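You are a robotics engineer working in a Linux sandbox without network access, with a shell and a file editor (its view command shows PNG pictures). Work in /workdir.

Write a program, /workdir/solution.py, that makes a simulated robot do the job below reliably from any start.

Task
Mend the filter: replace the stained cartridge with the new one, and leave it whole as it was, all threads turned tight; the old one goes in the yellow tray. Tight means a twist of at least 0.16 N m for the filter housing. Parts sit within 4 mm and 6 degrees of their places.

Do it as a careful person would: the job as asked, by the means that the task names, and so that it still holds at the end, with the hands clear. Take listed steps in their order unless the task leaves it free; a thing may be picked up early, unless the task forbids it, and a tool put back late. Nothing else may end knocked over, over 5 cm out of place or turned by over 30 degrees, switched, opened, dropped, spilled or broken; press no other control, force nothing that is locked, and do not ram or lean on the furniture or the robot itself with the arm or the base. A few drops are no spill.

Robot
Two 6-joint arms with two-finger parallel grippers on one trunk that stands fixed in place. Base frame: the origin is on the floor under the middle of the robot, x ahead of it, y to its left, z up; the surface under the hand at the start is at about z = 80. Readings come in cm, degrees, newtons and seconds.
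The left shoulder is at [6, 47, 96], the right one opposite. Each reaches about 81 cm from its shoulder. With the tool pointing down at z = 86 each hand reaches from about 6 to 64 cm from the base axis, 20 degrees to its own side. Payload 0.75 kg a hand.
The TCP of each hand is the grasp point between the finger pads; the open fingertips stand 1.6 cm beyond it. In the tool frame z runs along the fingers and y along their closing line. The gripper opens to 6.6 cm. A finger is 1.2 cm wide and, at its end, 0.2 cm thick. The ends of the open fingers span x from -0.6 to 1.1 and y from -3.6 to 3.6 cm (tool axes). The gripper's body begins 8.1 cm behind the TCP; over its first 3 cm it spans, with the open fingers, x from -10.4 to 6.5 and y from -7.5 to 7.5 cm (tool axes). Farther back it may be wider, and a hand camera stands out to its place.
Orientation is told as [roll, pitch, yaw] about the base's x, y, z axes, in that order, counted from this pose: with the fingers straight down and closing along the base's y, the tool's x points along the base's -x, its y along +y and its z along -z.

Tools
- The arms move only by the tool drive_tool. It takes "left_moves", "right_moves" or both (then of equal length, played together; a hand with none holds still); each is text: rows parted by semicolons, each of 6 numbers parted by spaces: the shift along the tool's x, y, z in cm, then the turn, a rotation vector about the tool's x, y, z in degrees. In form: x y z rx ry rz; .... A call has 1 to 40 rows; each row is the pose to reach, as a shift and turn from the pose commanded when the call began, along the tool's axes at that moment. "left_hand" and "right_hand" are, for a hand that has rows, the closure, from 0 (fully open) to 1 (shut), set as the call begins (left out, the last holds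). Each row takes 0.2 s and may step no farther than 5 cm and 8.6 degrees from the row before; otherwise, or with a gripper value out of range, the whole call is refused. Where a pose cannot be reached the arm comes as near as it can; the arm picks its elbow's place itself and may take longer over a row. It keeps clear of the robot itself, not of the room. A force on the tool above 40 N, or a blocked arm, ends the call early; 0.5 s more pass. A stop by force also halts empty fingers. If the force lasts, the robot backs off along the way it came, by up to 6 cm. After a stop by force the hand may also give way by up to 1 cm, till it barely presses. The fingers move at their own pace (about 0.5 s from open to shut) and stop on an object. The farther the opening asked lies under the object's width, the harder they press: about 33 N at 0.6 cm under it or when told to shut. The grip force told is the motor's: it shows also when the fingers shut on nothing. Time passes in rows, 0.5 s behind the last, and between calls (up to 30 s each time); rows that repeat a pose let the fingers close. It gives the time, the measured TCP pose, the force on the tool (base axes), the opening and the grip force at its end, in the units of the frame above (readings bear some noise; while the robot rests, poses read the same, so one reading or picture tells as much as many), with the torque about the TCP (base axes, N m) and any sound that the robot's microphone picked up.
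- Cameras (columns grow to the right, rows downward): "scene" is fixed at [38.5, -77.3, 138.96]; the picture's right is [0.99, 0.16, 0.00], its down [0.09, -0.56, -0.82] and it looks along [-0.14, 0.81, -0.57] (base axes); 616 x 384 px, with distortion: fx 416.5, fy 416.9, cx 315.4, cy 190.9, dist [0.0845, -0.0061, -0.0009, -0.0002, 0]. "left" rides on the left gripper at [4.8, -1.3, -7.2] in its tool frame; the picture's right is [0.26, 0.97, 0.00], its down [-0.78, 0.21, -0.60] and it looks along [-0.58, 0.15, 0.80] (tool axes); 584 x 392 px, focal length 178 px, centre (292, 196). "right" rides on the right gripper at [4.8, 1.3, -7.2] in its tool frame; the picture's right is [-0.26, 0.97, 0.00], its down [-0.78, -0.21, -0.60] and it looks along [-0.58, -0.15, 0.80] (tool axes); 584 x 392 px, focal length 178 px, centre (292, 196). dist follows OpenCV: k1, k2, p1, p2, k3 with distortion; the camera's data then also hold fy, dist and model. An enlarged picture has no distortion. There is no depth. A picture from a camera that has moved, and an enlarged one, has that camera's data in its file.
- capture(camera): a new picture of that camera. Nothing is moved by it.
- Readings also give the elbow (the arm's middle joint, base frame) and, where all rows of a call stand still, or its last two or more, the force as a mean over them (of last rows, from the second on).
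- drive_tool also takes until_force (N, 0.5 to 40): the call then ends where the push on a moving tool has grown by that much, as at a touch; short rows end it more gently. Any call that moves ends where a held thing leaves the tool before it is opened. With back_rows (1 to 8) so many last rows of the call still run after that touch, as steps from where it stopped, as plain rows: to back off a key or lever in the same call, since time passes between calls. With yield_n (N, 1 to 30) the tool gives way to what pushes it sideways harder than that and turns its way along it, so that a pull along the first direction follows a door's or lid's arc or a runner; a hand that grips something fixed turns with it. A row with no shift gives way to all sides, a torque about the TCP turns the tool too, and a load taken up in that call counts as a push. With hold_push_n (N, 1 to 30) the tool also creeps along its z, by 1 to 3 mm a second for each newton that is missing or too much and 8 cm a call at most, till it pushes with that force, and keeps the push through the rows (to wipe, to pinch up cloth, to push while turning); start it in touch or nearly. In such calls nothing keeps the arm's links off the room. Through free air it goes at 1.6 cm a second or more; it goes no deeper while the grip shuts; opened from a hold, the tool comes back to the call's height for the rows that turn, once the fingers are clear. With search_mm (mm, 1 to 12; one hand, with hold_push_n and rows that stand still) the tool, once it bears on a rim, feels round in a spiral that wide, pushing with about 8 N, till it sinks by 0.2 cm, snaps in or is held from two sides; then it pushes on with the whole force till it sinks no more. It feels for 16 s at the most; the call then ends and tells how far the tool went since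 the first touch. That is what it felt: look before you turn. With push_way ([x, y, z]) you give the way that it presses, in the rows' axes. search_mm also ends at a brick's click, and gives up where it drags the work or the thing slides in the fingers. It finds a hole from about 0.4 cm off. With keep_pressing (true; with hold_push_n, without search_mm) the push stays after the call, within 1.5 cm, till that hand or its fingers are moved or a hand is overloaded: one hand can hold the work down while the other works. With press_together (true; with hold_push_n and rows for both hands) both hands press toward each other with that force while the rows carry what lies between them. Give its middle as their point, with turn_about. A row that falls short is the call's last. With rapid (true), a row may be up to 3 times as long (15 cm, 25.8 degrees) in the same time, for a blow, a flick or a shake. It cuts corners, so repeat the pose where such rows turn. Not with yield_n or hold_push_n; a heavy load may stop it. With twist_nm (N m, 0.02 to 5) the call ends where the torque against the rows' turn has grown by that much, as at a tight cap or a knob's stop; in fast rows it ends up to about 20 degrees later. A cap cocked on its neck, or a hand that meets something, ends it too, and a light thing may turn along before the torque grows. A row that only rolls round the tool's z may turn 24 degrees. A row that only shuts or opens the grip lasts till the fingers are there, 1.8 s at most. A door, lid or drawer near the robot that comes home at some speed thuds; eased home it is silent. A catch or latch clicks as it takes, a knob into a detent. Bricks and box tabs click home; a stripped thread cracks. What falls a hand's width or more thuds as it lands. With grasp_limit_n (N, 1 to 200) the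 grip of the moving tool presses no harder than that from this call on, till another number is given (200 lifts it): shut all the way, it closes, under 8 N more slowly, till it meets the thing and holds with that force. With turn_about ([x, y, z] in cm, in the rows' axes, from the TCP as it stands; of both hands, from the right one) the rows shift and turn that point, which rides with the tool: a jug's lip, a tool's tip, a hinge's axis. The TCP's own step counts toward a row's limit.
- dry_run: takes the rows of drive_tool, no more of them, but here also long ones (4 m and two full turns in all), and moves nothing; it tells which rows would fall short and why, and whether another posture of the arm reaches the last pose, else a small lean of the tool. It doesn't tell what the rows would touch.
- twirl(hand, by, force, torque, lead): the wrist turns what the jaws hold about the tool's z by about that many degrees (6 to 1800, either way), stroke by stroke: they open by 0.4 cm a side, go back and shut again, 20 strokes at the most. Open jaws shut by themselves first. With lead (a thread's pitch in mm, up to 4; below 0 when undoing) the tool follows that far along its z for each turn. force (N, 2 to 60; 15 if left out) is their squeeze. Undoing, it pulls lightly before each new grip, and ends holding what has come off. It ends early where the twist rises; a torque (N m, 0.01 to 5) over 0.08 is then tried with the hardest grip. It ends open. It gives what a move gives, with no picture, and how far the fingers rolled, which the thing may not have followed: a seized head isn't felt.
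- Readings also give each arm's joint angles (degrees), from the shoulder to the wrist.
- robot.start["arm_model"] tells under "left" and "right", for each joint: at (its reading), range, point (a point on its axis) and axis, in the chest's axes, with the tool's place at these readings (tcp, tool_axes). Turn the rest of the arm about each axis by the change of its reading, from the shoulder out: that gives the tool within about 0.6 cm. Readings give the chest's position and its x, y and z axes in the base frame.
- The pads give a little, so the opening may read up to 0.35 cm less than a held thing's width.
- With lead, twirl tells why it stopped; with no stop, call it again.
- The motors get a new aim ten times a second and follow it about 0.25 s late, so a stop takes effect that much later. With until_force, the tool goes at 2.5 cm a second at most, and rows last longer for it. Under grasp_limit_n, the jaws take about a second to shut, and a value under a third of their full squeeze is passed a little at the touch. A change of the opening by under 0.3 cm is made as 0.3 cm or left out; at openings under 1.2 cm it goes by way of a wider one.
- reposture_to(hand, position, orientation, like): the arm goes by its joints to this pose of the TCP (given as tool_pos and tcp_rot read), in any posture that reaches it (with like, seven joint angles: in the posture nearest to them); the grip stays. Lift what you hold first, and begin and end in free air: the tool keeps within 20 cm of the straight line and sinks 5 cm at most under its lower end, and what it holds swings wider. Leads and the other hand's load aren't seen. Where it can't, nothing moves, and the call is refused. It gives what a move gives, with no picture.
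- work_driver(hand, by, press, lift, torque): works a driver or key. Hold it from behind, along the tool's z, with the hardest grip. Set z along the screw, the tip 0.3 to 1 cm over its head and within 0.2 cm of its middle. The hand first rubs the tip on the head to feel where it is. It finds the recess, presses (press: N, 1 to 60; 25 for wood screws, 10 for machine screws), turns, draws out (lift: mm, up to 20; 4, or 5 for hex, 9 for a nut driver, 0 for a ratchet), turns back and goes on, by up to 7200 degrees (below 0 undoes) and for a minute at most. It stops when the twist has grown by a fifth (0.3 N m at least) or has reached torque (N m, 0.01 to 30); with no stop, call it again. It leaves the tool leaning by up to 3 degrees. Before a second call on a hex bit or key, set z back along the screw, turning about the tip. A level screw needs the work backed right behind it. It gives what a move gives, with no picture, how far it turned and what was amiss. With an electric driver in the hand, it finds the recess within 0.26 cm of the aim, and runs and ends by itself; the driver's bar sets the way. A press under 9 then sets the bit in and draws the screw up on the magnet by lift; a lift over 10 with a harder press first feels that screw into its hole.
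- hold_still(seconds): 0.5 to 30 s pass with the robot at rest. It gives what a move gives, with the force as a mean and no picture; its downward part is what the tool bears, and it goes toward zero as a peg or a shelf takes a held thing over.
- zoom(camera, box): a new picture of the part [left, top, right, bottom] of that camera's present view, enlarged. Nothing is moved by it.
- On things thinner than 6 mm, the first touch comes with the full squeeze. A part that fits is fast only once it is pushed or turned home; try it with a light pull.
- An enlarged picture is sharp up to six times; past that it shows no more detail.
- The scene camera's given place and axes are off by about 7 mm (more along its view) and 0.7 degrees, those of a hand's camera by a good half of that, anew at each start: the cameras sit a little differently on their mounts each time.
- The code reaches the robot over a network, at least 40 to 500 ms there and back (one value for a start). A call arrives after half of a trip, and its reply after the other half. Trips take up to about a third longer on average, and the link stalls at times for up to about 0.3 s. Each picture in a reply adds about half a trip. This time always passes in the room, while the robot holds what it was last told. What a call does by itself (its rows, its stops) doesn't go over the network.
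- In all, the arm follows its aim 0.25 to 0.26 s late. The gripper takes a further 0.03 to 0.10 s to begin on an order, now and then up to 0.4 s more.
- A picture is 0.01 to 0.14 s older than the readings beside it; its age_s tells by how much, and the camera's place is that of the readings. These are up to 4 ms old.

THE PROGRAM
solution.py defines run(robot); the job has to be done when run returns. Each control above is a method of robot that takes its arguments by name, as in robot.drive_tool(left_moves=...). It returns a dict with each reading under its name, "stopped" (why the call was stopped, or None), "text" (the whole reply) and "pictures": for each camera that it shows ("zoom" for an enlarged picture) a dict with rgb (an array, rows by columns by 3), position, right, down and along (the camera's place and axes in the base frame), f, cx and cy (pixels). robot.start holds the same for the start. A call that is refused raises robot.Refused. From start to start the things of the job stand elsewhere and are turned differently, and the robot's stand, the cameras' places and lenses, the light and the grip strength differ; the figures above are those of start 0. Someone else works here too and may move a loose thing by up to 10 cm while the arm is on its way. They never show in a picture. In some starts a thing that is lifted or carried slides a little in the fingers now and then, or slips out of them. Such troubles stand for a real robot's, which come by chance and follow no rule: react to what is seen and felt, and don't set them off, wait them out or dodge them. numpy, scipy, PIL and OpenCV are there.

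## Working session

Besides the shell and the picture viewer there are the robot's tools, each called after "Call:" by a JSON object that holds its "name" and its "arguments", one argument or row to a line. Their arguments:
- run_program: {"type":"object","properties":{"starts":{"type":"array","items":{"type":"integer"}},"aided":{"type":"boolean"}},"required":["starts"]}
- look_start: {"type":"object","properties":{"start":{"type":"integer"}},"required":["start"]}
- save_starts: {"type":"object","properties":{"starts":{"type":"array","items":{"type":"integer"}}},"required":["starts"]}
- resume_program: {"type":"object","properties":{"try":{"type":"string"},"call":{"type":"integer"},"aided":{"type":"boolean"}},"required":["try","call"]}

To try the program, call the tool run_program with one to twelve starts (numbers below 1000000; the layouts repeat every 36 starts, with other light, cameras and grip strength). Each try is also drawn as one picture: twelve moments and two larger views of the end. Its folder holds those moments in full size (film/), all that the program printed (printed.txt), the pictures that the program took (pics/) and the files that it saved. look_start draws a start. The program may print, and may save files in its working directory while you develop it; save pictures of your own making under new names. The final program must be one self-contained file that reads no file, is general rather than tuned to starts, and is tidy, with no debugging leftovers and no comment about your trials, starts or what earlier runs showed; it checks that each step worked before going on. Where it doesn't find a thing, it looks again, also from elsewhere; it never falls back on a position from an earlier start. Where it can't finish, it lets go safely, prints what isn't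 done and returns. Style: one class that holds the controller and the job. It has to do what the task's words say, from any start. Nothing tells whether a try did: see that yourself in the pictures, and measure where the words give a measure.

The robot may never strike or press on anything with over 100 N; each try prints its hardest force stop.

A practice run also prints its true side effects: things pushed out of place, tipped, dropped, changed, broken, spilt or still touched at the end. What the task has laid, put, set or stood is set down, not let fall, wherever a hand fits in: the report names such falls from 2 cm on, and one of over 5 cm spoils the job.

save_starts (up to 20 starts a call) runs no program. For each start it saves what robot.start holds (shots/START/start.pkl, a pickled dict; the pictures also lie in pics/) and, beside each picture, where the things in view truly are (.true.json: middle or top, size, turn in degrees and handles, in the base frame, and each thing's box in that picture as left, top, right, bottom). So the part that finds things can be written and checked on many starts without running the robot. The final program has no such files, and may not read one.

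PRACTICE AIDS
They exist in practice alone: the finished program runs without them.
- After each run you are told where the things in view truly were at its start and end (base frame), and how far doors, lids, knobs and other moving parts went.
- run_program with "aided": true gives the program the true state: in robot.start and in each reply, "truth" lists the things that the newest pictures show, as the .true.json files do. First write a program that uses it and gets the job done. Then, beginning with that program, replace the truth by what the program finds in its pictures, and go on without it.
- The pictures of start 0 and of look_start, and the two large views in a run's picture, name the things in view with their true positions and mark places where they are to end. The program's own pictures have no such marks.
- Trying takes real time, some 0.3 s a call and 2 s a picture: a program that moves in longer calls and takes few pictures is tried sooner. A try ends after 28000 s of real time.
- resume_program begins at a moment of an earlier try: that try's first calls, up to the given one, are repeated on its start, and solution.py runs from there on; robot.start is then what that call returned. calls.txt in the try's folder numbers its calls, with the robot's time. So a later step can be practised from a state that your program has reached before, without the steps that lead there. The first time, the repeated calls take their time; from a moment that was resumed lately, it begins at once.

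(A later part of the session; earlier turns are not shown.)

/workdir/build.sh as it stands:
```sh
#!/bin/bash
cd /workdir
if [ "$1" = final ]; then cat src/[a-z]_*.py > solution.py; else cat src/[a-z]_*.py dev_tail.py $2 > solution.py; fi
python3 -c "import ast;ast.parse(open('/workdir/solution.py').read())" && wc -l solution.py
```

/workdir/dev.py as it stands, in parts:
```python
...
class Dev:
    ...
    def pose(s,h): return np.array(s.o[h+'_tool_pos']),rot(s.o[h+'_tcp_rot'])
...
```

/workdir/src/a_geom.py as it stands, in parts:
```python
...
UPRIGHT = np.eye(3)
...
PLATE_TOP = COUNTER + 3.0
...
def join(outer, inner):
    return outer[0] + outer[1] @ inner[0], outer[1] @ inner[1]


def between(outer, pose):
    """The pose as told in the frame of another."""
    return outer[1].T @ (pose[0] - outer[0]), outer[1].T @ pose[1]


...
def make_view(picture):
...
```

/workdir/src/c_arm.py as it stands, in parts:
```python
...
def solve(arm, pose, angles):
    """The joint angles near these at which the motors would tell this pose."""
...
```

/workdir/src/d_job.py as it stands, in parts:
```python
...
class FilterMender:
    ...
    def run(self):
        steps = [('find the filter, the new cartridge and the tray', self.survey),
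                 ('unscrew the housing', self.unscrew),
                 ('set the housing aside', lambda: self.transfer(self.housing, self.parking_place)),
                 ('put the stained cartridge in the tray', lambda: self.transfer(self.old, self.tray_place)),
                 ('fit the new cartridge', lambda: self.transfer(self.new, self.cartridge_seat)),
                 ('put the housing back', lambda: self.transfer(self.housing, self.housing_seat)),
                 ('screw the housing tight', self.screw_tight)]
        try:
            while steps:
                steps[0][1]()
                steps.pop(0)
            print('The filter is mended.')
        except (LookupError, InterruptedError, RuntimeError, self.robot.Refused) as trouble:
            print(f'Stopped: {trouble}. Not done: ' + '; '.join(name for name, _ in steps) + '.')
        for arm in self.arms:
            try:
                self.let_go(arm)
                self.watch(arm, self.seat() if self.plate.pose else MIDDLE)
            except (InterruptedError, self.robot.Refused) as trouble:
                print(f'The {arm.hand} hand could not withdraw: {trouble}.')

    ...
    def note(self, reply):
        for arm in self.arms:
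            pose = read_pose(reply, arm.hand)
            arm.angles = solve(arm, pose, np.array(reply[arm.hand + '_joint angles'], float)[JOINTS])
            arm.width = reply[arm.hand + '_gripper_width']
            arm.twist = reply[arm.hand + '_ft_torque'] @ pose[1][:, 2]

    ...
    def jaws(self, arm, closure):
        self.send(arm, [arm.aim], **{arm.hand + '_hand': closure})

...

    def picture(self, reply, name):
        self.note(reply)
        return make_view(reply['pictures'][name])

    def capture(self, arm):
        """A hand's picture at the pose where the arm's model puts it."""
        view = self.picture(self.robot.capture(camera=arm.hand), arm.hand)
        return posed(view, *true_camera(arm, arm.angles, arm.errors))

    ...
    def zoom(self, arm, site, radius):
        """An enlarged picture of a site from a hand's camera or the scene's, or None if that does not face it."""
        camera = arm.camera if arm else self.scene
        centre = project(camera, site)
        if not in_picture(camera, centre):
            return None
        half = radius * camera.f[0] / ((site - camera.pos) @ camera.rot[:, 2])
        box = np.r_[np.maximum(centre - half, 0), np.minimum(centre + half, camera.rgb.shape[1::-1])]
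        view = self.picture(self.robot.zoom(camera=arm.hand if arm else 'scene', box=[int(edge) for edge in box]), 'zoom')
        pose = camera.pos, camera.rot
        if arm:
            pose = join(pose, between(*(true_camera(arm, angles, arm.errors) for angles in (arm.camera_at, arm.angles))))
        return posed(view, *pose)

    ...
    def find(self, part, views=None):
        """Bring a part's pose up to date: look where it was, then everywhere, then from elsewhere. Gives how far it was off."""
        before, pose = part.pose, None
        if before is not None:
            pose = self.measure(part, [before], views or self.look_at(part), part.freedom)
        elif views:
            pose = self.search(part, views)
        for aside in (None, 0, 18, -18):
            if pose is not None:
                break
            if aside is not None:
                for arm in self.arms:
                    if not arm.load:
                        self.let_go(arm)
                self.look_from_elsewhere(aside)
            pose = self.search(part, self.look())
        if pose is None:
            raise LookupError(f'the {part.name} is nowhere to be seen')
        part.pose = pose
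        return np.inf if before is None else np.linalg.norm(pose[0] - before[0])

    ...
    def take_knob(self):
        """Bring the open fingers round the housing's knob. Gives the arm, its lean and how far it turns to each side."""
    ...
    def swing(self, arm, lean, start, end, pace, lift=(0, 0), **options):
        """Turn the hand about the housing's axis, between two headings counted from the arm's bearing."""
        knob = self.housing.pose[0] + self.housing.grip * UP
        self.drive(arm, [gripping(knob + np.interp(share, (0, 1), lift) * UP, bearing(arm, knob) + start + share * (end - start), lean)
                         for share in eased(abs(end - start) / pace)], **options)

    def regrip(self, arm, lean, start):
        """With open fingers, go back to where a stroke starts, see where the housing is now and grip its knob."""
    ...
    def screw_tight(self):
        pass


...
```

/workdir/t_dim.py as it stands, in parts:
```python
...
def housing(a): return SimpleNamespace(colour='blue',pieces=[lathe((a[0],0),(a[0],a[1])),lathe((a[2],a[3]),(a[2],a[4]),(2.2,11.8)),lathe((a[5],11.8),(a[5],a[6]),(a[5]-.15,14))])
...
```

```bash
cd /workdir && sed -n 420,900p src/d_job.py; cat dev_tail.py
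```

```text
        if not self.hover(arm, part, heading, lean):
            return False
        foot = part.pose[0]
        self.go(arm, gripping(foot + (part.top + 2) * UP, heading, lean), within=0.15)
        self.go(arm, gripping(foot + part.grip * UP, heading, lean), pace=0.5)
        self.grip(arm, part)
        self.relax(arm)
        pos, rot = self.tool(arm)
        shift, swing = between((pos, rot), part.pose)
        arm.load, arm.hold, arm.lean = part, (shift, swing), lean
        for rise in np.arange(1.0, CARRY_HEIGHT - foot[2] + 2, 2.0) if foot[2] > PLATE_TOP - 1 else [1.0]:
            self.drive(arm, glide(self.tool(arm), (pos + min(rise, CARRY_HEIGHT - foot[2]) * UP, rot), 0.4), free=rise > 2)
        return True

    def put(self, arm, part, goal):
        """Carry the held part to its goal, looking at both again above it, and set it down."""
        for _ in range(4):
            foot = goal(arm, None)
            heading = self.approach(arm, part, foot, arm.lean)[1]
            self.travel(arm, self.holding(arm, np.r_[foot[:2], CARRY_HEIGHT], heading))
            views = self.look(np.r_[foot[:2], (foot[2] + CARRY_HEIGHT + part.top) / 2], 15.0)
            self.check_hold(arm, views)
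            if np.linalg.norm(goal(arm, views) - foot) < 1.5:
                break
        foot = goal(arm, None)
        gap = SPIGOT_TOP + 0.6 - foot[2] if part is self.new else 1.2
        self.go(arm, self.holding(arm, np.r_[foot[:2], CARRY_HEIGHT - 0.7], heading), within=0.1)
        for height in np.linspace(CARRY_HEIGHT - 0.7, foot[2] + gap, 5)[1:]:
            self.go(arm, self.holding(arm, np.r_[foot[:2], height], heading), within=0.15, pace=0.5)
        self.check_hold(arm, self.look(foot + (gap + part.top / 2) * UP, part.top / 2 + 3))
        self.go(arm, self.holding(arm, foot + gap * UP, heading), within=0.04)
        self.sink(arm, gap, 0.9 if part is self.new else 0.4)
        self.relax(arm)
        part.pose, arm.load = self.held(arm), None
        part.pose = part.pose[0], UPRIGHT
        self.jaws(arm, 0.0)
        self.go(arm, gripping(foot + (part.top + 3.2) * UP, heading, arm.lean), within=0.5, pace=0.6)
        self.find(part)
        return np.linalg.norm(part.pose[0] - foot) < (0.4 if foot[2] > PLATE_TOP else 2.0)

    def transfer(self, part, goal):
        """Take a part to its goal; goal(arm, views) gives the place of its foot, anew if it is given views."""
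        for _ in range(6):
            arm, lean = self.choose(part, goal)
            self.make_way(arm, part.pose[0], goal(arm, None))
            try:
                if self.pick(arm, part, lean) and self.put(arm, part, goal):
                    return
            except InterruptedError:
                self.let_go(arm)
                self.find(part)
        raise RuntimeError(f'the {part.name} does not get to its place')

    # ------------------------------------------------------------ the thread

    def take_knob(self):
        """Bring the open fingers round the housing's knob. Gives the arm, its lean and how far it turns to each side."""
        for _ in range(4):
            foot = self.housing.pose[0]
            arm = min(self.arms, key=lambda arm: np.linalg.norm(foot - arm.shoulder))
            knob, heading = foot + self.housing.grip * UP, bearing(arm, foot)
            stances = [(lean, sweep) for lean in range(0, 46, 3) for sweep in (80, 60, 45, 30)
                       if strain(arm, gripping(knob + THREAD_LENGTH * UP, heading + sweep, lean)) < 1]
            if not stances:
                raise RuntimeError('the housing cannot be reached')
            lean, sweep = min(stances, key=lambda stance: stance[0] + 600 / stance[1])
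            steep = next(lean + more for more in range(0, 90, 5)
                         if strain(arm, gripping(knob + 5 * UP, heading, lean + more)) < 0.9)
            self.make_way(arm, foot)
            if self.hover(arm, self.housing, heading, steep):
                self.move_seat(self.housing)
                knob = self.housing.pose[0] + self.housing.grip * UP
                self.go(arm, gripping(knob + 0.3 * UP, heading, steep), within=0.2, pace=0.5)
                return arm, lean, sweep
        raise RuntimeError('the housing does not stay in its place')

    def swing(self, arm, lean, start, end, pace, lift=(0, 0), **options):
        """Turn the hand about the housing's axis, between two headings counted from the arm's bearing."""
        knob = self.housing.pose[0] + self.housing.grip * UP
        self.drive(arm, [gripping(knob + np.interp(share, (0, 1), lift) * UP, bearing(arm, knob) + start + share * (end - start), lean)
                         for share in eased(abs(end - start) / pace)], **options)

    def regrip(self, arm, lean, start):
        """With open fingers, go back to where a stroke starts, see where the housing is now and grip its knob."""
        heading = bearing(arm, self.seat())
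        self.swing(arm, lean, heading_and_lean(self.tool(arm)[1], heading)[0] - heading, start, 7, (0.2, 0.2), free=True)
        self.find(self.housing)
        self.move_seat(self.housing)
        self.go(arm, gripping(self.housing.pose[0] + self.housing.grip * UP, heading + start, lean))
        self.grip(arm, self.housing)

    def unscrew(self):
        arm, lean, sweep = self.take_knob()
        turned = 0
        while turned < 360 * THREAD_LENGTH / THREAD_PITCH + 60 or self.housing.pose[0][2] < PLATE_TOP + 0.7 * THREAD_LENGTH:
            if turned > 1800:
                raise RuntimeError('the housing does not come loose')
            self.regrip(arm, lean, -sweep)
            self.swing(arm, lean, -sweep, sweep, 5)
            self.jaws(arm, 0.0)
            turned += 2 * sweep
        self.old.pose = self.seat() + self.old.rest * UP, UPRIGHT
        self.swing(arm, lean, sweep, 0, 7, (0.3, 0.3), free=True)

    def screw_tight(self):
        pass


def run(robot):
    FilterMender(robot).run()


# ======== development logging (not part of the final file)
import pickle, time, traceback, sys, io
np.set_printoptions(precision=2, suppress=True, linewidth=220)
LOG = open('log.txt', 'w', buffering=1)
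NAMES = {'housing': 'filter housing', 'stained cartridge': 'stained cartridge', 'new cartridge': 'cartridge', 'tray': 'yellow tray'}


def log(*a):
    print(*a, file=LOG)


class Spy:
    def __init__(self, robot):
        self.r, self.start, self.Refused, self.n, self.truth, self.last = robot, robot.start, robot.Refused, 0, {}, robot.start
        self.take(robot.start)

    def take(self, o):
        for t in o.get('truth') or []:
            self.truth[t['name']] = t
        if 'clock' in o:
            self.last = o

    def __getattr__(self, name):
        def call(**k):
            self.n += 1
            o = getattr(self.r, name)(**k)
            self.take(o)
            if o.get('stopped'):
                log('  !! STOP', self.n, o['stopped'])
            for line in o['text'].split('\n'):
                if 'sound' in line or 'heard' in line or 'short' in line:
                    log('  !!', self.n, line[:200])
            return o
        return call


class Dev(FilterMender):
    looks = 0
    def tr(self, part):
        t = self.robot.truth.get(NAMES.get(part.name, 'water filter base'))
        return '' if not t else f"T {t['centre'][:2]} z{t['foot_top_z'][0]} yaw{t['yaw']} tilt{t['tilt']}"

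    def at(self):
        return f"[{self.robot.n} t{self.robot.last['clock']:.0f}]"

    def measure(self, part, guesses, views, freedom, reach=0.8):
        pose = super().measure(part, guesses, views, freedom, reach)
        fits = FITS[-len(guesses):] if guesses else []
        best = max(fits, key=lambda f: sum(f[1])) if fits else None
        Dev.looks += 1
        if best:
            log(self.at(), f'm{Dev.looks}', part.name, 'OK' if pose else 'NONE', best[0][0], 'ax', np.degrees(best[0][1][:2, 2]), np.round(best[1], 2), self.tr(part))
        if SAVE:
            vs = [{k: (cv2.imencode('.png', v)[1] if k == 'rgb' else v) for k, v in vars(w).items() if k != 'tints'} for w in views]
            pickle.dump((part.name, guesses, vs, freedom, reach, pose), open(f'm{Dev.looks}.pkl', 'wb'))
        return pose

    def fix(self, arm):
        g = true_camera(arm, arm.angles, arm.errors); n = arm.fixes[-1] if arm.fixes else None
        v = super().fix(arm)
        if arm.fixes[-1] is n: log(self.at(), '  fix', arm.hand, 'FAILED')
        else: log(self.at(), '  fix', arm.hand[0], v.pos - g[0], turn_vector(v.rot @ g[1].T), 'sp %.2f' % v.spread[:3].max())
        return v

    def go(self, arm, pose, within=0.06, pace=1.0):
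        n = self.robot.n
        super().go(arm, pose, within, pace)
        t = self.tool(arm); o = self.robot.last
        log(self.at(), '  go', arm.hand[0], pose[0], np.round(heading_and_lean(pose[1])), 'n', self.robot.n - n, 'err', t[0] - pose[0], '%.2f' % np.linalg.norm(turn_vector(t[1] @ pose[1].T)), 'F', o[arm.hand + '_force'])

    def drive(self, arm, poses, free=False, **options):
        super().drive(arm, poses, free, **options)
        if not free:
            t = self.tool(arm); o = self.robot.last
            log(self.at(), '    dr', arm.hand[0], poses[-1][0], 'err', t[0] - poses[-1][0], turn_vector(t[1] @ poses[-1][1].T), 'F', o[arm.hand + '_force'], 'T', o[arm.hand + '_ft_torque'], 'w', arm.width)

    def jaws(self, arm, closure):
        p = self.tool(arm)[0]
        super().jaws(arm, closure)
        log(self.at(), '  jaws', closure, arm.width, self.robot.last[arm.hand + '_grasp_force'], 'moved', self.tool(arm)[0] - p, 'F', self.robot.last[arm.hand + '_force'], 'T', self.robot.last[arm.hand + '_ft_torque'])

    def choose(self, part, goal):
        arm, lean = super().choose(part, goal)
        log(self.at(), '== choose', part.name, arm.hand, lean, goal(arm, None))
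        self.keep()
        return arm, lean

    def take_knob(self):
        self.keep()
        out = super().take_knob()
        log(self.at(), '== knob', out[0].hand, out[1:])
        return out

    def survey(self):
        super().survey()
        log('== plate yaw', turn_vector(self.plate.pose[1])[2].round(1), 'scene', self.scene.pos - self.robot.start['pictures']['scene']['position'])
        for a in self.arms: log('  ', a.hand, len(a.fixes), a.errors, 'cost', (fix_misfit(a, a.errors) ** 2).sum().round())
        cv2.imwrite('bare.png', np.clip(self.bare * 30 + (self.bare > 0) * 50, 0, 255).astype(np.uint8))

    def keep(self):
        if SAVE:
            pickle.dump({k: v for k, v in vars(self).items() if k != 'robot'}, open(f'state{self.robot.n}.pkl', 'wb'))


FITS, _fit = [], fit_part
def fit_part(*a, **k):
    FITS.append(_fit(*a, **k))
    return FITS[-1]


SAVE = True
def run(robot):
    job = Dev(Spy(robot))
    try:
        job.run()
    except Exception:
        log(traceback.format_exc()); print(traceback.format_exc()[-600:])
    log('cpu', time.process_time(), 'calls', job.robot.n, 'clock', job.robot.last['clock'])
```

```bash
cd /workdir && python3 - <<'E'
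s=open('src/d_job.py').read()
s=s.replace('''    def screw_tight(self):
        pass
''','''    def screw_tight(self):
        arm, lean, sweep = self.take_knob()
        turned = 0
        while turned < 1800:
            self.regrip(arm, lean, sweep)
            try:
                self.swing(arm, lean, sweep, -sweep, 4, (-0.15, -0.3), twist_nm=0.25)
            except InterruptedError:
                self.jaws(arm, 0.0)
                self.find(self.housing)
                if self.housing.pose[0][2] < PLATE_TOP + 0.2:
                    return
            self.jaws(arm, 0.0)
            turned += 2 * sweep
        raise RuntimeError('the housing does not get tight')
''')
open('src/d_job.py','w').write(s)
s=open('dev_tail.py').read()
s=s.replace("within=0.06","within=0.1")
open('dev_tail.py','w').write(s)
E
./build.sh; ls runs
```

```text
1219 solution.py
003_start1
003_start8
004_start18
005_start18
006_start18
007_start18
008_start18
009_start18
010_start10
010_start3
010_start7
011_start13
012_start2
013_start2
014_start2
015_start2
```

Call:
{"name": "run_program", "arguments": {
  "starts": [2],
  "aided": true
}}

```text
start 2: the program ran to its end; ended at 22 s after 9 calls; force stops 0; side effects: none; picture: runs/016_start2/film.png
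truly, at the start (base frame, cm): cartridge middle [33.5, 29.4, 84.6], turned -17.0 degrees; filter housing middle [36.5, 10.0, 90.0], turned -90.0 degrees; stained cartridge middle [36.5, 10.0, 88.8], turned -90.0 degrees; scrap top [35.0, -12.5, 80.4], turned -88.0 degrees; yellow tray middle [35.0, -12.5, 81.1], turned -88.0 degrees; small rice bowl middle [43.2, 49.0, 82.8], turned -100.0 degrees; induction plate heat dial middle [56.4, 44.0, 83.7], turned to 210.0 degrees (shut 210.0, open 0.0); ginger root middle [53.5, 27.0, 81.1], turned -10.0 degrees; water filter base middle [36.5, 6.2, 87.0], turned -90.0 degrees; dial middle [55.0, 19.0, 84.8], turned to 0.0 degrees (shut 0.0, open 355.0); kitchen timer middle [55.0, 19.0, 81.7], turned -100.0 degrees; pepper mill's head middle [65.0, 15.0, 94.7], turned to 0.0 degrees (shut 0.0, open 360.0); mug middle [54.0, -21.0, 84.7], turned -120.0 degrees; pepper mill middle [65.0, 15.0, 86.1], turned -90.0 degrees; rice cooker heat dial middle [59.3, -3.8, 85.2], turned to 210.0 degrees (shut 210.0, open 0.0); small sauce bowl middle [54.5, 8.0, 82.5], turned -120.0 degrees
truly, at the end (base frame, cm): cartridge middle [33.5, 29.4, 84.6], turned -17.0 degrees; filter housing middle [36.5, 10.0, 90.0], turned -90.0 degrees; stained cartridge middle [36.5, 10.0, 88.8], turned -90.0 degrees; scrap top [35.0, -12.5, 80.4], turned -88.0 degrees; yellow tray middle [35.0, -12.5, 81.1], turned -88.0 degrees; water filter base middle [36.5, 6.2, 87.0], turned -90.0 degrees; dial middle [55.0, 19.0, 84.8], turned to 0.0 degrees (shut 0.0, open 355.0); mug middle [54.0, -21.0, 84.7], turned -120.0 degrees; striped tea towel middle [36.1, -39.7, 80.1], its own corners [[24.8, -26.2, 80.1], [24.4, -52.0, 80.1], [46.6,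 -52.7, 80.3], [47.1, -27.0, 80.1]], 100% lying open; kitchen timer middle [55.0, 19.0, 81.7], turned -100.0 degrees; small sauce bowl middle [54.5, 8.0, 82.5], turned -120.0 degrees; ginger root middle [53.5, 27.0, 81.1], turned -10.0 degrees; pepper mill's head middle [65.0, 15.0, 94.7], turned to 0.0 degrees (shut 0.0, open 360.0); rice cooker heat dial middle [59.3, -3.8, 85.2], turned to 210.0 degrees (shut 210.0, open 0.0); pepper mill middle [65.0, 15.0, 86.1], turned -90.0 degrees; small rice bowl middle [43.2, 49.0, 82.8], turned -100.0 degrees
truly, parts that move: induction plate heat dial turns from 210 (shut) to 0 (open) degrees: 210 at the start, 210 to 210 on the way, 210 at the end; dial turns from 0 (shut) to 355 (open) degrees: 0 at the start, 0 to 0 on the way, 0 at the end; pepper mill's head turns from 0 (shut) to 360 (open) degrees: 0 at the start, 0 to 0 on the way, 0 at the end; rice cooker heat dial turns from 210 (shut) to 0 (open) degrees: 210 at the start, 210 to 210 on the way, 210 at the end; kettle switch turns from 0 (shut) to 14 (open) degrees: 0 at the start, 0 to 0 on the way, 0 at the end; kettle lid turns from 0 (shut) to 82 (open) degrees: -0 at the start, -0 to -0 on the way, -0 at the end
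Stopped: 'left_tcp_rot'. Not done: find the filter, the new cartridge and the tray; unscrew the housing; set the housing aside; put the stained cartridge in the tray; fit the new cartridge; put the housing back; screw the housing tight.
```

```bash
cd /workdir && cat runs/016_start2/calls.txt | cut -c1-200; cat runs/016_start2/log.txt | tail; cat runs/016_start2/pics/*zoom*.json | head -30; grep -n "capture\|zoom" dev.py | head
```

```text
1 0.8 s reposture_to
2 1.6 s reposture_to
3 4.7 s drive_tool
4 8.1 s drive_tool
5 8.2 s zoom
6 13.2 s drive_tool
7 15.1 s drive_tool
8 20.1 s drive_tool
9 21.9 s drive_tool
[3 t5]   go l [ 33.   27.  107.7] [35. -0.] n 1 err [-0.09 -0.07 -0.03] 0.36 F [0.9, -1.9, 1.0]
[4 t8]   go r [ 33.  -27.  107.7] [-35.  -0.] n 1 err [-0.06  0.07  0.05] 0.17 F [0.9, -0.1, 1.2]
[7 t15]   go l [ 28.04  16.53 101.57] [-54.  35.] n 2 err [0.   0.02 0.36] 0.61 F [0.3, 0.0, -0.2]
[9 t22]   go r [ 28.04 -16.53 101.57] [54. 35.] n 2 err [-0.09 -0.1   0.23] 0.32 F [-0.6, 0.2, 0.7]
cpu 0.455755434 calls 9 clock 21.9
{"position": [0.29, -0.4, 176.41], "right": [0.2396, -0.9709, 0.0], "down": [-0.9162, -0.2261, -0.3309], "along": [0.3212, 0.0793, -0.9437], "f": 630.9, "cx": 255.1, "cy": 221.1, "age_s": 0.024}36:        o=s.take(s.r.capture(camera=c)); return o['pictures'][c]
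37:    def zoom(s,c,box):
38:        o=s.take(s.r.zoom(camera=c,box=[int(round(b)) for b in box])); return o['pictures']['zoom']
39:    def zoom_at(s,c,p,P,hw):
43:        return s.zoom(c,[max(0,u-r),max(0,v-r),min(W,u+r),min(H,v+r)])
```

```bash
cd /workdir && cat > x_keys.py <<'E'

def run(robot):
    for o in (robot.capture(camera='left'), robot.zoom(camera='left', box=[100,100,300,300]), robot.hold_still(seconds=0.5), robot.dry_run(left_moves='0 0 1 0 0 0; 0 0 -60 0 0 0')):
        print([k for k in o.keys()], o['text'][:400])
E
./build.sh dev x_keys.py; sed -i 's/except (LookupError, InterruptedError, RuntimeError, self.robot.Refused) as trouble/except (InterruptedError, RuntimeError, self.robot.Refused) as trouble/; s/raise LookupError/raise RuntimeError/' src/d_job.py; grep -n "Lookup" src/*
```

```text
1223 solution.py
```

Call:
{"name": "run_program", "arguments": {
  "starts": [2],
  "aided": true
}}

```text
start 2: the program ran to its end; ended at 1 s after 4 calls; force stops 0; side effects: none; picture: runs/017_start2/film.png
truly, at the start (base frame, cm): cartridge middle [33.5, 29.4, 84.6], turned -17.0 degrees; filter housing middle [36.5, 10.0, 90.0], turned -90.0 degrees; stained cartridge middle [36.5, 10.0, 88.8], turned -90.0 degrees; scrap top [35.0, -12.5, 80.4], turned -88.0 degrees; yellow tray middle [35.0, -12.5, 81.1], turned -88.0 degrees; small rice bowl middle [43.2, 49.0, 82.8], turned -100.0 degrees; induction plate heat dial middle [56.4, 44.0, 83.7], turned to 210.0 degrees (shut 210.0, open 0.0); ginger root middle [53.5, 27.0, 81.1], turned -10.0 degrees; water filter base middle [36.5, 6.2, 87.0], turned -90.0 degrees; dial middle [55.0, 19.0, 84.8], turned to 0.0 degrees (shut 0.0, open 355.0); kitchen timer middle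 [55.0, 19.0, 81.7], turned -100.0 degrees; pepper mill's head middle [65.0, 15.0, 94.7], turned to 0.0 degrees (shut 0.0, open 360.0); mug middle [54.0, -21.0, 84.7], turned -120.0 degrees; pepper mill middle [65.0, 15.0, 86.1], turned -90.0 degrees; rice cooker heat dial middle [59.3, -3.8, 85.2], turned to 210.0 degrees (shut 210.0, open 0.0); small sauce bowl middle [54.5, 8.0, 82.5], turned -120.0 degrees
truly, at the end (base frame, cm): cartridge middle [33.5, 29.4, 84.6], turned -17.0 degrees; filter housing middle [36.5, 10.0, 90.0], turned -90.0 degrees; stained cartridge middle [36.5, 10.0, 88.8], turned -90.0 degrees; scrap top [35.0, -12.5, 80.4], turned -88.0 degrees; yellow tray middle [35.0, -12.5, 81.1], turned -88.0 degrees; small rice bowl middle [43.2, 49.0, 82.8], turned -100.0 degrees; induction plate heat dial middle [56.4, 44.0, 83.7], turned to 210.0 degrees (shut 210.0, open 0.0); ginger root middle [53.5, 27.0, 81.1], turned -10.0 degrees; water filter base middle [36.5, 6.2, 87.0], turned -90.0 degrees; dial middle [55.0, 19.0, 84.8], turned to 0.0 degrees (shut 0.0, open 355.0); kitchen timer middle [55.0, 19.0, 81.7], turned -100.0 degrees; pepper mill's head middle [65.0, 15.0, 94.7], turned to 0.0 degrees (shut 0.0, open 360.0); mug middle [54.0, -21.0, 84.7], turned -120.0 degrees; pepper mill middle [65.0, 15.0, 86.1], turned -90.0 degrees; rice cooker heat dial middle [59.3, -3.8, 85.2], turned to 210.0 degrees (shut 210.0, open 0.0); small sauce bowl middle [54.5, 8.0, 82.5], turned -120.0 degrees
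truly, parts that move: induction plate heat dial turns from 210 (shut) to 0 (open) degrees: 210 at the start, 210 to 210 on the way, 210 at the end; dial turns from 0 (shut) to 355 (open) degrees: 0 at the start, 0 to 0 on the way, 0 at the end; pepper mill's head turns from 0 (shut) to 360 (open) degrees: 0 at the start, 0 to 0 on the way, 0 at the end; rice cooker heat dial turns from 210 (shut) to 0 (open) degrees: 210 at the start, 210 to 210 on the way, 210 at the end
['stopped', 'text', 'taken', 'truth', 'pictures'] taken
['stopped', 'text', '1.96 times; it has an f, cx and cy of its own', 'truth', 'pictures'] 1.96 times; it has an f, cx and cy of its own
['stopped', 'text', 'clock', 'left_tool_pos', 'left_tcp_rot', 'left_force', 'left_mean force', 'left_ft_torque', 'left_gripper_width', 'left_grasp_force', 'left_joint angles', 'left_elbow', 'right_tool_pos', 'right_tcp_rot', 'right_force', 'right_mean force', 'right_ft_torque', 'right_gripper_width', 'right_grasp_force', 'right_joint angles', 'right_elbow', 'chest position', 'chest axes', 'truth', 'pictures'] clock: 1.2
left_tool_pos: [40.75, 34.88, 105.12]
left_tcp_rot: [0.5, 1.1, -0.2]
left_force: [0.1, 0.5, -1.3]
left_mean force: [-0.62, 0.53, -0.48]
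left_ft_torque: [-0.06, -0.01, -0.01]
left_gripper_width: 6.59
left_grasp_force: 0.1
left_joint angles: [19.3, 2.5, 0.0, 88.7, -0.1, 90.0, 19.1]
left_elbow: [12.81, 44.6, 125.7]
right_tool_pos: [27.99, -7.09, 104.99]
right_tcp_rot: [-1.0, 0.5, 0.2]
righ
['stopped', 'text', 'left hand would fall short', 'truth', 'pictures'] left hand would fall short: row 2 (row 2: joint 5 at its end (1 is at the shoulder); short by 44.2 cm and 0.0 degrees; no clear posture reaches the last pose from here)
```

```bash
cd /workdir && python3 - <<'E'
s=open('src/d_job.py').read()
s=s.replace('''    def picture(self, reply, name):
        self.note(reply)
        return make_view(reply['pictures'][name])

    def capture(self, arm):
        """A hand's picture at the pose where the arm's model puts it."""
        view = self.picture(self.robot.capture(camera=arm.hand), arm.hand)
''','''    def picture(self, arm, picture):
        """A picture as a view. That of a hand's camera also tells where the arm has come to rest."""
        view = make_view(picture)
        if arm:
            arm.angles = solve(arm, join((view.pos, view.rot), between(arm.mount, (np.zeros(3), UPRIGHT))), arm.angles)
        return view

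    def capture(self, arm):
        """A hand's picture at the pose where the arm's model puts it."""
        view = self.picture(arm, self.robot.capture(camera=arm.hand)['pictures'][arm.hand])
''')
s=s.replace('''        view = self.picture(self.robot.zoom(camera=arm.hand if arm else 'scene', box=[int(edge) for edge in box]), 'zoom')
''','''        reply = self.robot.zoom(camera=arm.hand if arm else 'scene', box=[int(edge) for edge in box])
        view = self.picture(arm, reply['pictures']['zoom'])
''')
open('src/d_job.py','w').write(s)
E
./build.sh
```

```text
1223 solution.py
```

Call:
{"name": "run_program", "arguments": {
  "starts": [2],
  "aided": true
}}

```text
start 2: the program ran to its end; ended at 695 s after 433 calls; force stops 0; side effects: none; picture: runs/018_start2/film.png
truly, at the start (base frame, cm): cartridge middle [33.5, 29.4, 84.6], turned -17.0 degrees; filter housing middle [36.5, 10.0, 90.0], turned -90.0 degrees; stained cartridge middle [36.5, 10.0, 88.8], turned -90.0 degrees; scrap top [35.0, -12.5, 80.4], turned -88.0 degrees; yellow tray middle [35.0, -12.5, 81.1], turned -88.0 degrees; small rice bowl middle [43.2, 49.0, 82.8], turned -100.0 degrees; induction plate heat dial middle [56.4, 44.0, 83.7], turned to 210.0 degrees (shut 210.0, open 0.0); ginger root middle [53.5, 27.0, 81.1], turned -10.0 degrees; water filter base middle [36.5, 6.2, 87.0], turned -90.0 degrees; dial middle [55.0, 19.0, 84.8], turned to 0.0 degrees (shut 0.0, open 355.0); kitchen timer middle [55.0, 19.0, 81.7], turned -100.0 degrees; pepper mill's head middle [65.0, 15.0, 94.7], turned to 0.0 degrees (shut 0.0, open 360.0); mug middle [54.0, -21.0, 84.7], turned -120.0 degrees; pepper mill middle [65.0, 15.0, 86.1], turned -90.0 degrees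; rice cooker heat dial middle [59.3, -3.8, 85.2], turned to 210.0 degrees (shut 210.0, open 0.0); small sauce bowl middle [54.5, 8.0, 82.5], turned -120.0 degrees
truly, at the end (base frame, cm): cartridge middle [36.6, 10.0, 88.8], turned 13.0 degrees; filter housing middle [36.5, 10.0, 90.0], turned -21.0 degrees; stained cartridge middle [35.2, -12.6, 85.0], turned -120.0 degrees; scrap top [35.0, -12.5, 80.4], turned -88.0 degrees; yellow tray middle [35.0, -12.5, 81.1], turned -88.0 degrees; water filter base middle [36.5, 6.2, 87.0], turned -90.0 degrees; mug middle [54.0, -21.0, 84.7], turned -120.0 degrees; rice cooker heat dial middle [59.3, -3.8, 85.2], turned to 210.0 degrees (shut 210.0, open 0.0); small rice bowl middle [43.2, 49.0, 82.8], turned -100.0 degrees; dial middle [55.0, 19.0, 84.8], turned to 0.0 degrees (shut 0.0, open 355.0); ginger root middle [53.5, 27.0, 81.1], turned -10.0 degrees; small sauce bowl middle [54.5, 8.0, 82.5], turned -120.0 degrees; kitchen timer middle [55.0, 19.0, 81.7], turned -100.0 degrees; striped tea towel middle [36.1, -39.7, 80.1], its own corners [[24.8, -26.2, 80.1], [24.4, -52.0, 80.1], [46.6, -52.7, 80.3], [47.1, -27.0, 80.1]], 100% lying open; induction plate heat dial middle [56.4, 44.0, 83.7], turned to 210.0 degrees (shut 210.0, open 0.0); pepper mill's head middle [65.0, 15.0, 94.7], turned to 0.0 degrees (shut 0.0, open 360.0)
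truly, parts that move: induction plate heat dial turns from 210 (shut) to 0 (open) degrees: 210 at the start, 210 to 210 on the way, 210 at the end; dial turns from 0 (shut) to 355 (open) degrees: 0 at the start, 0 to 0 on the way, 0 at the end; pepper mill's head turns from 0 (shut) to 360 (open) degrees: 0 at the start, 0 to 0 on the way, 0 at the end; rice cooker heat dial turns from 210 (shut) to 0 (open) degrees: 210 at the start, 210 to 210 on the way, 210 at the end; kettle switch turns from 0 (shut) to 14 (open) degrees: 0 at the start, 0 to 0 on the way, 0 at the end; kettle lid turns from 0 (shut) to 82 (open) degrees: -0 at the start, -0 to -0 on the way, -0 at the end
The filter is mended.
```

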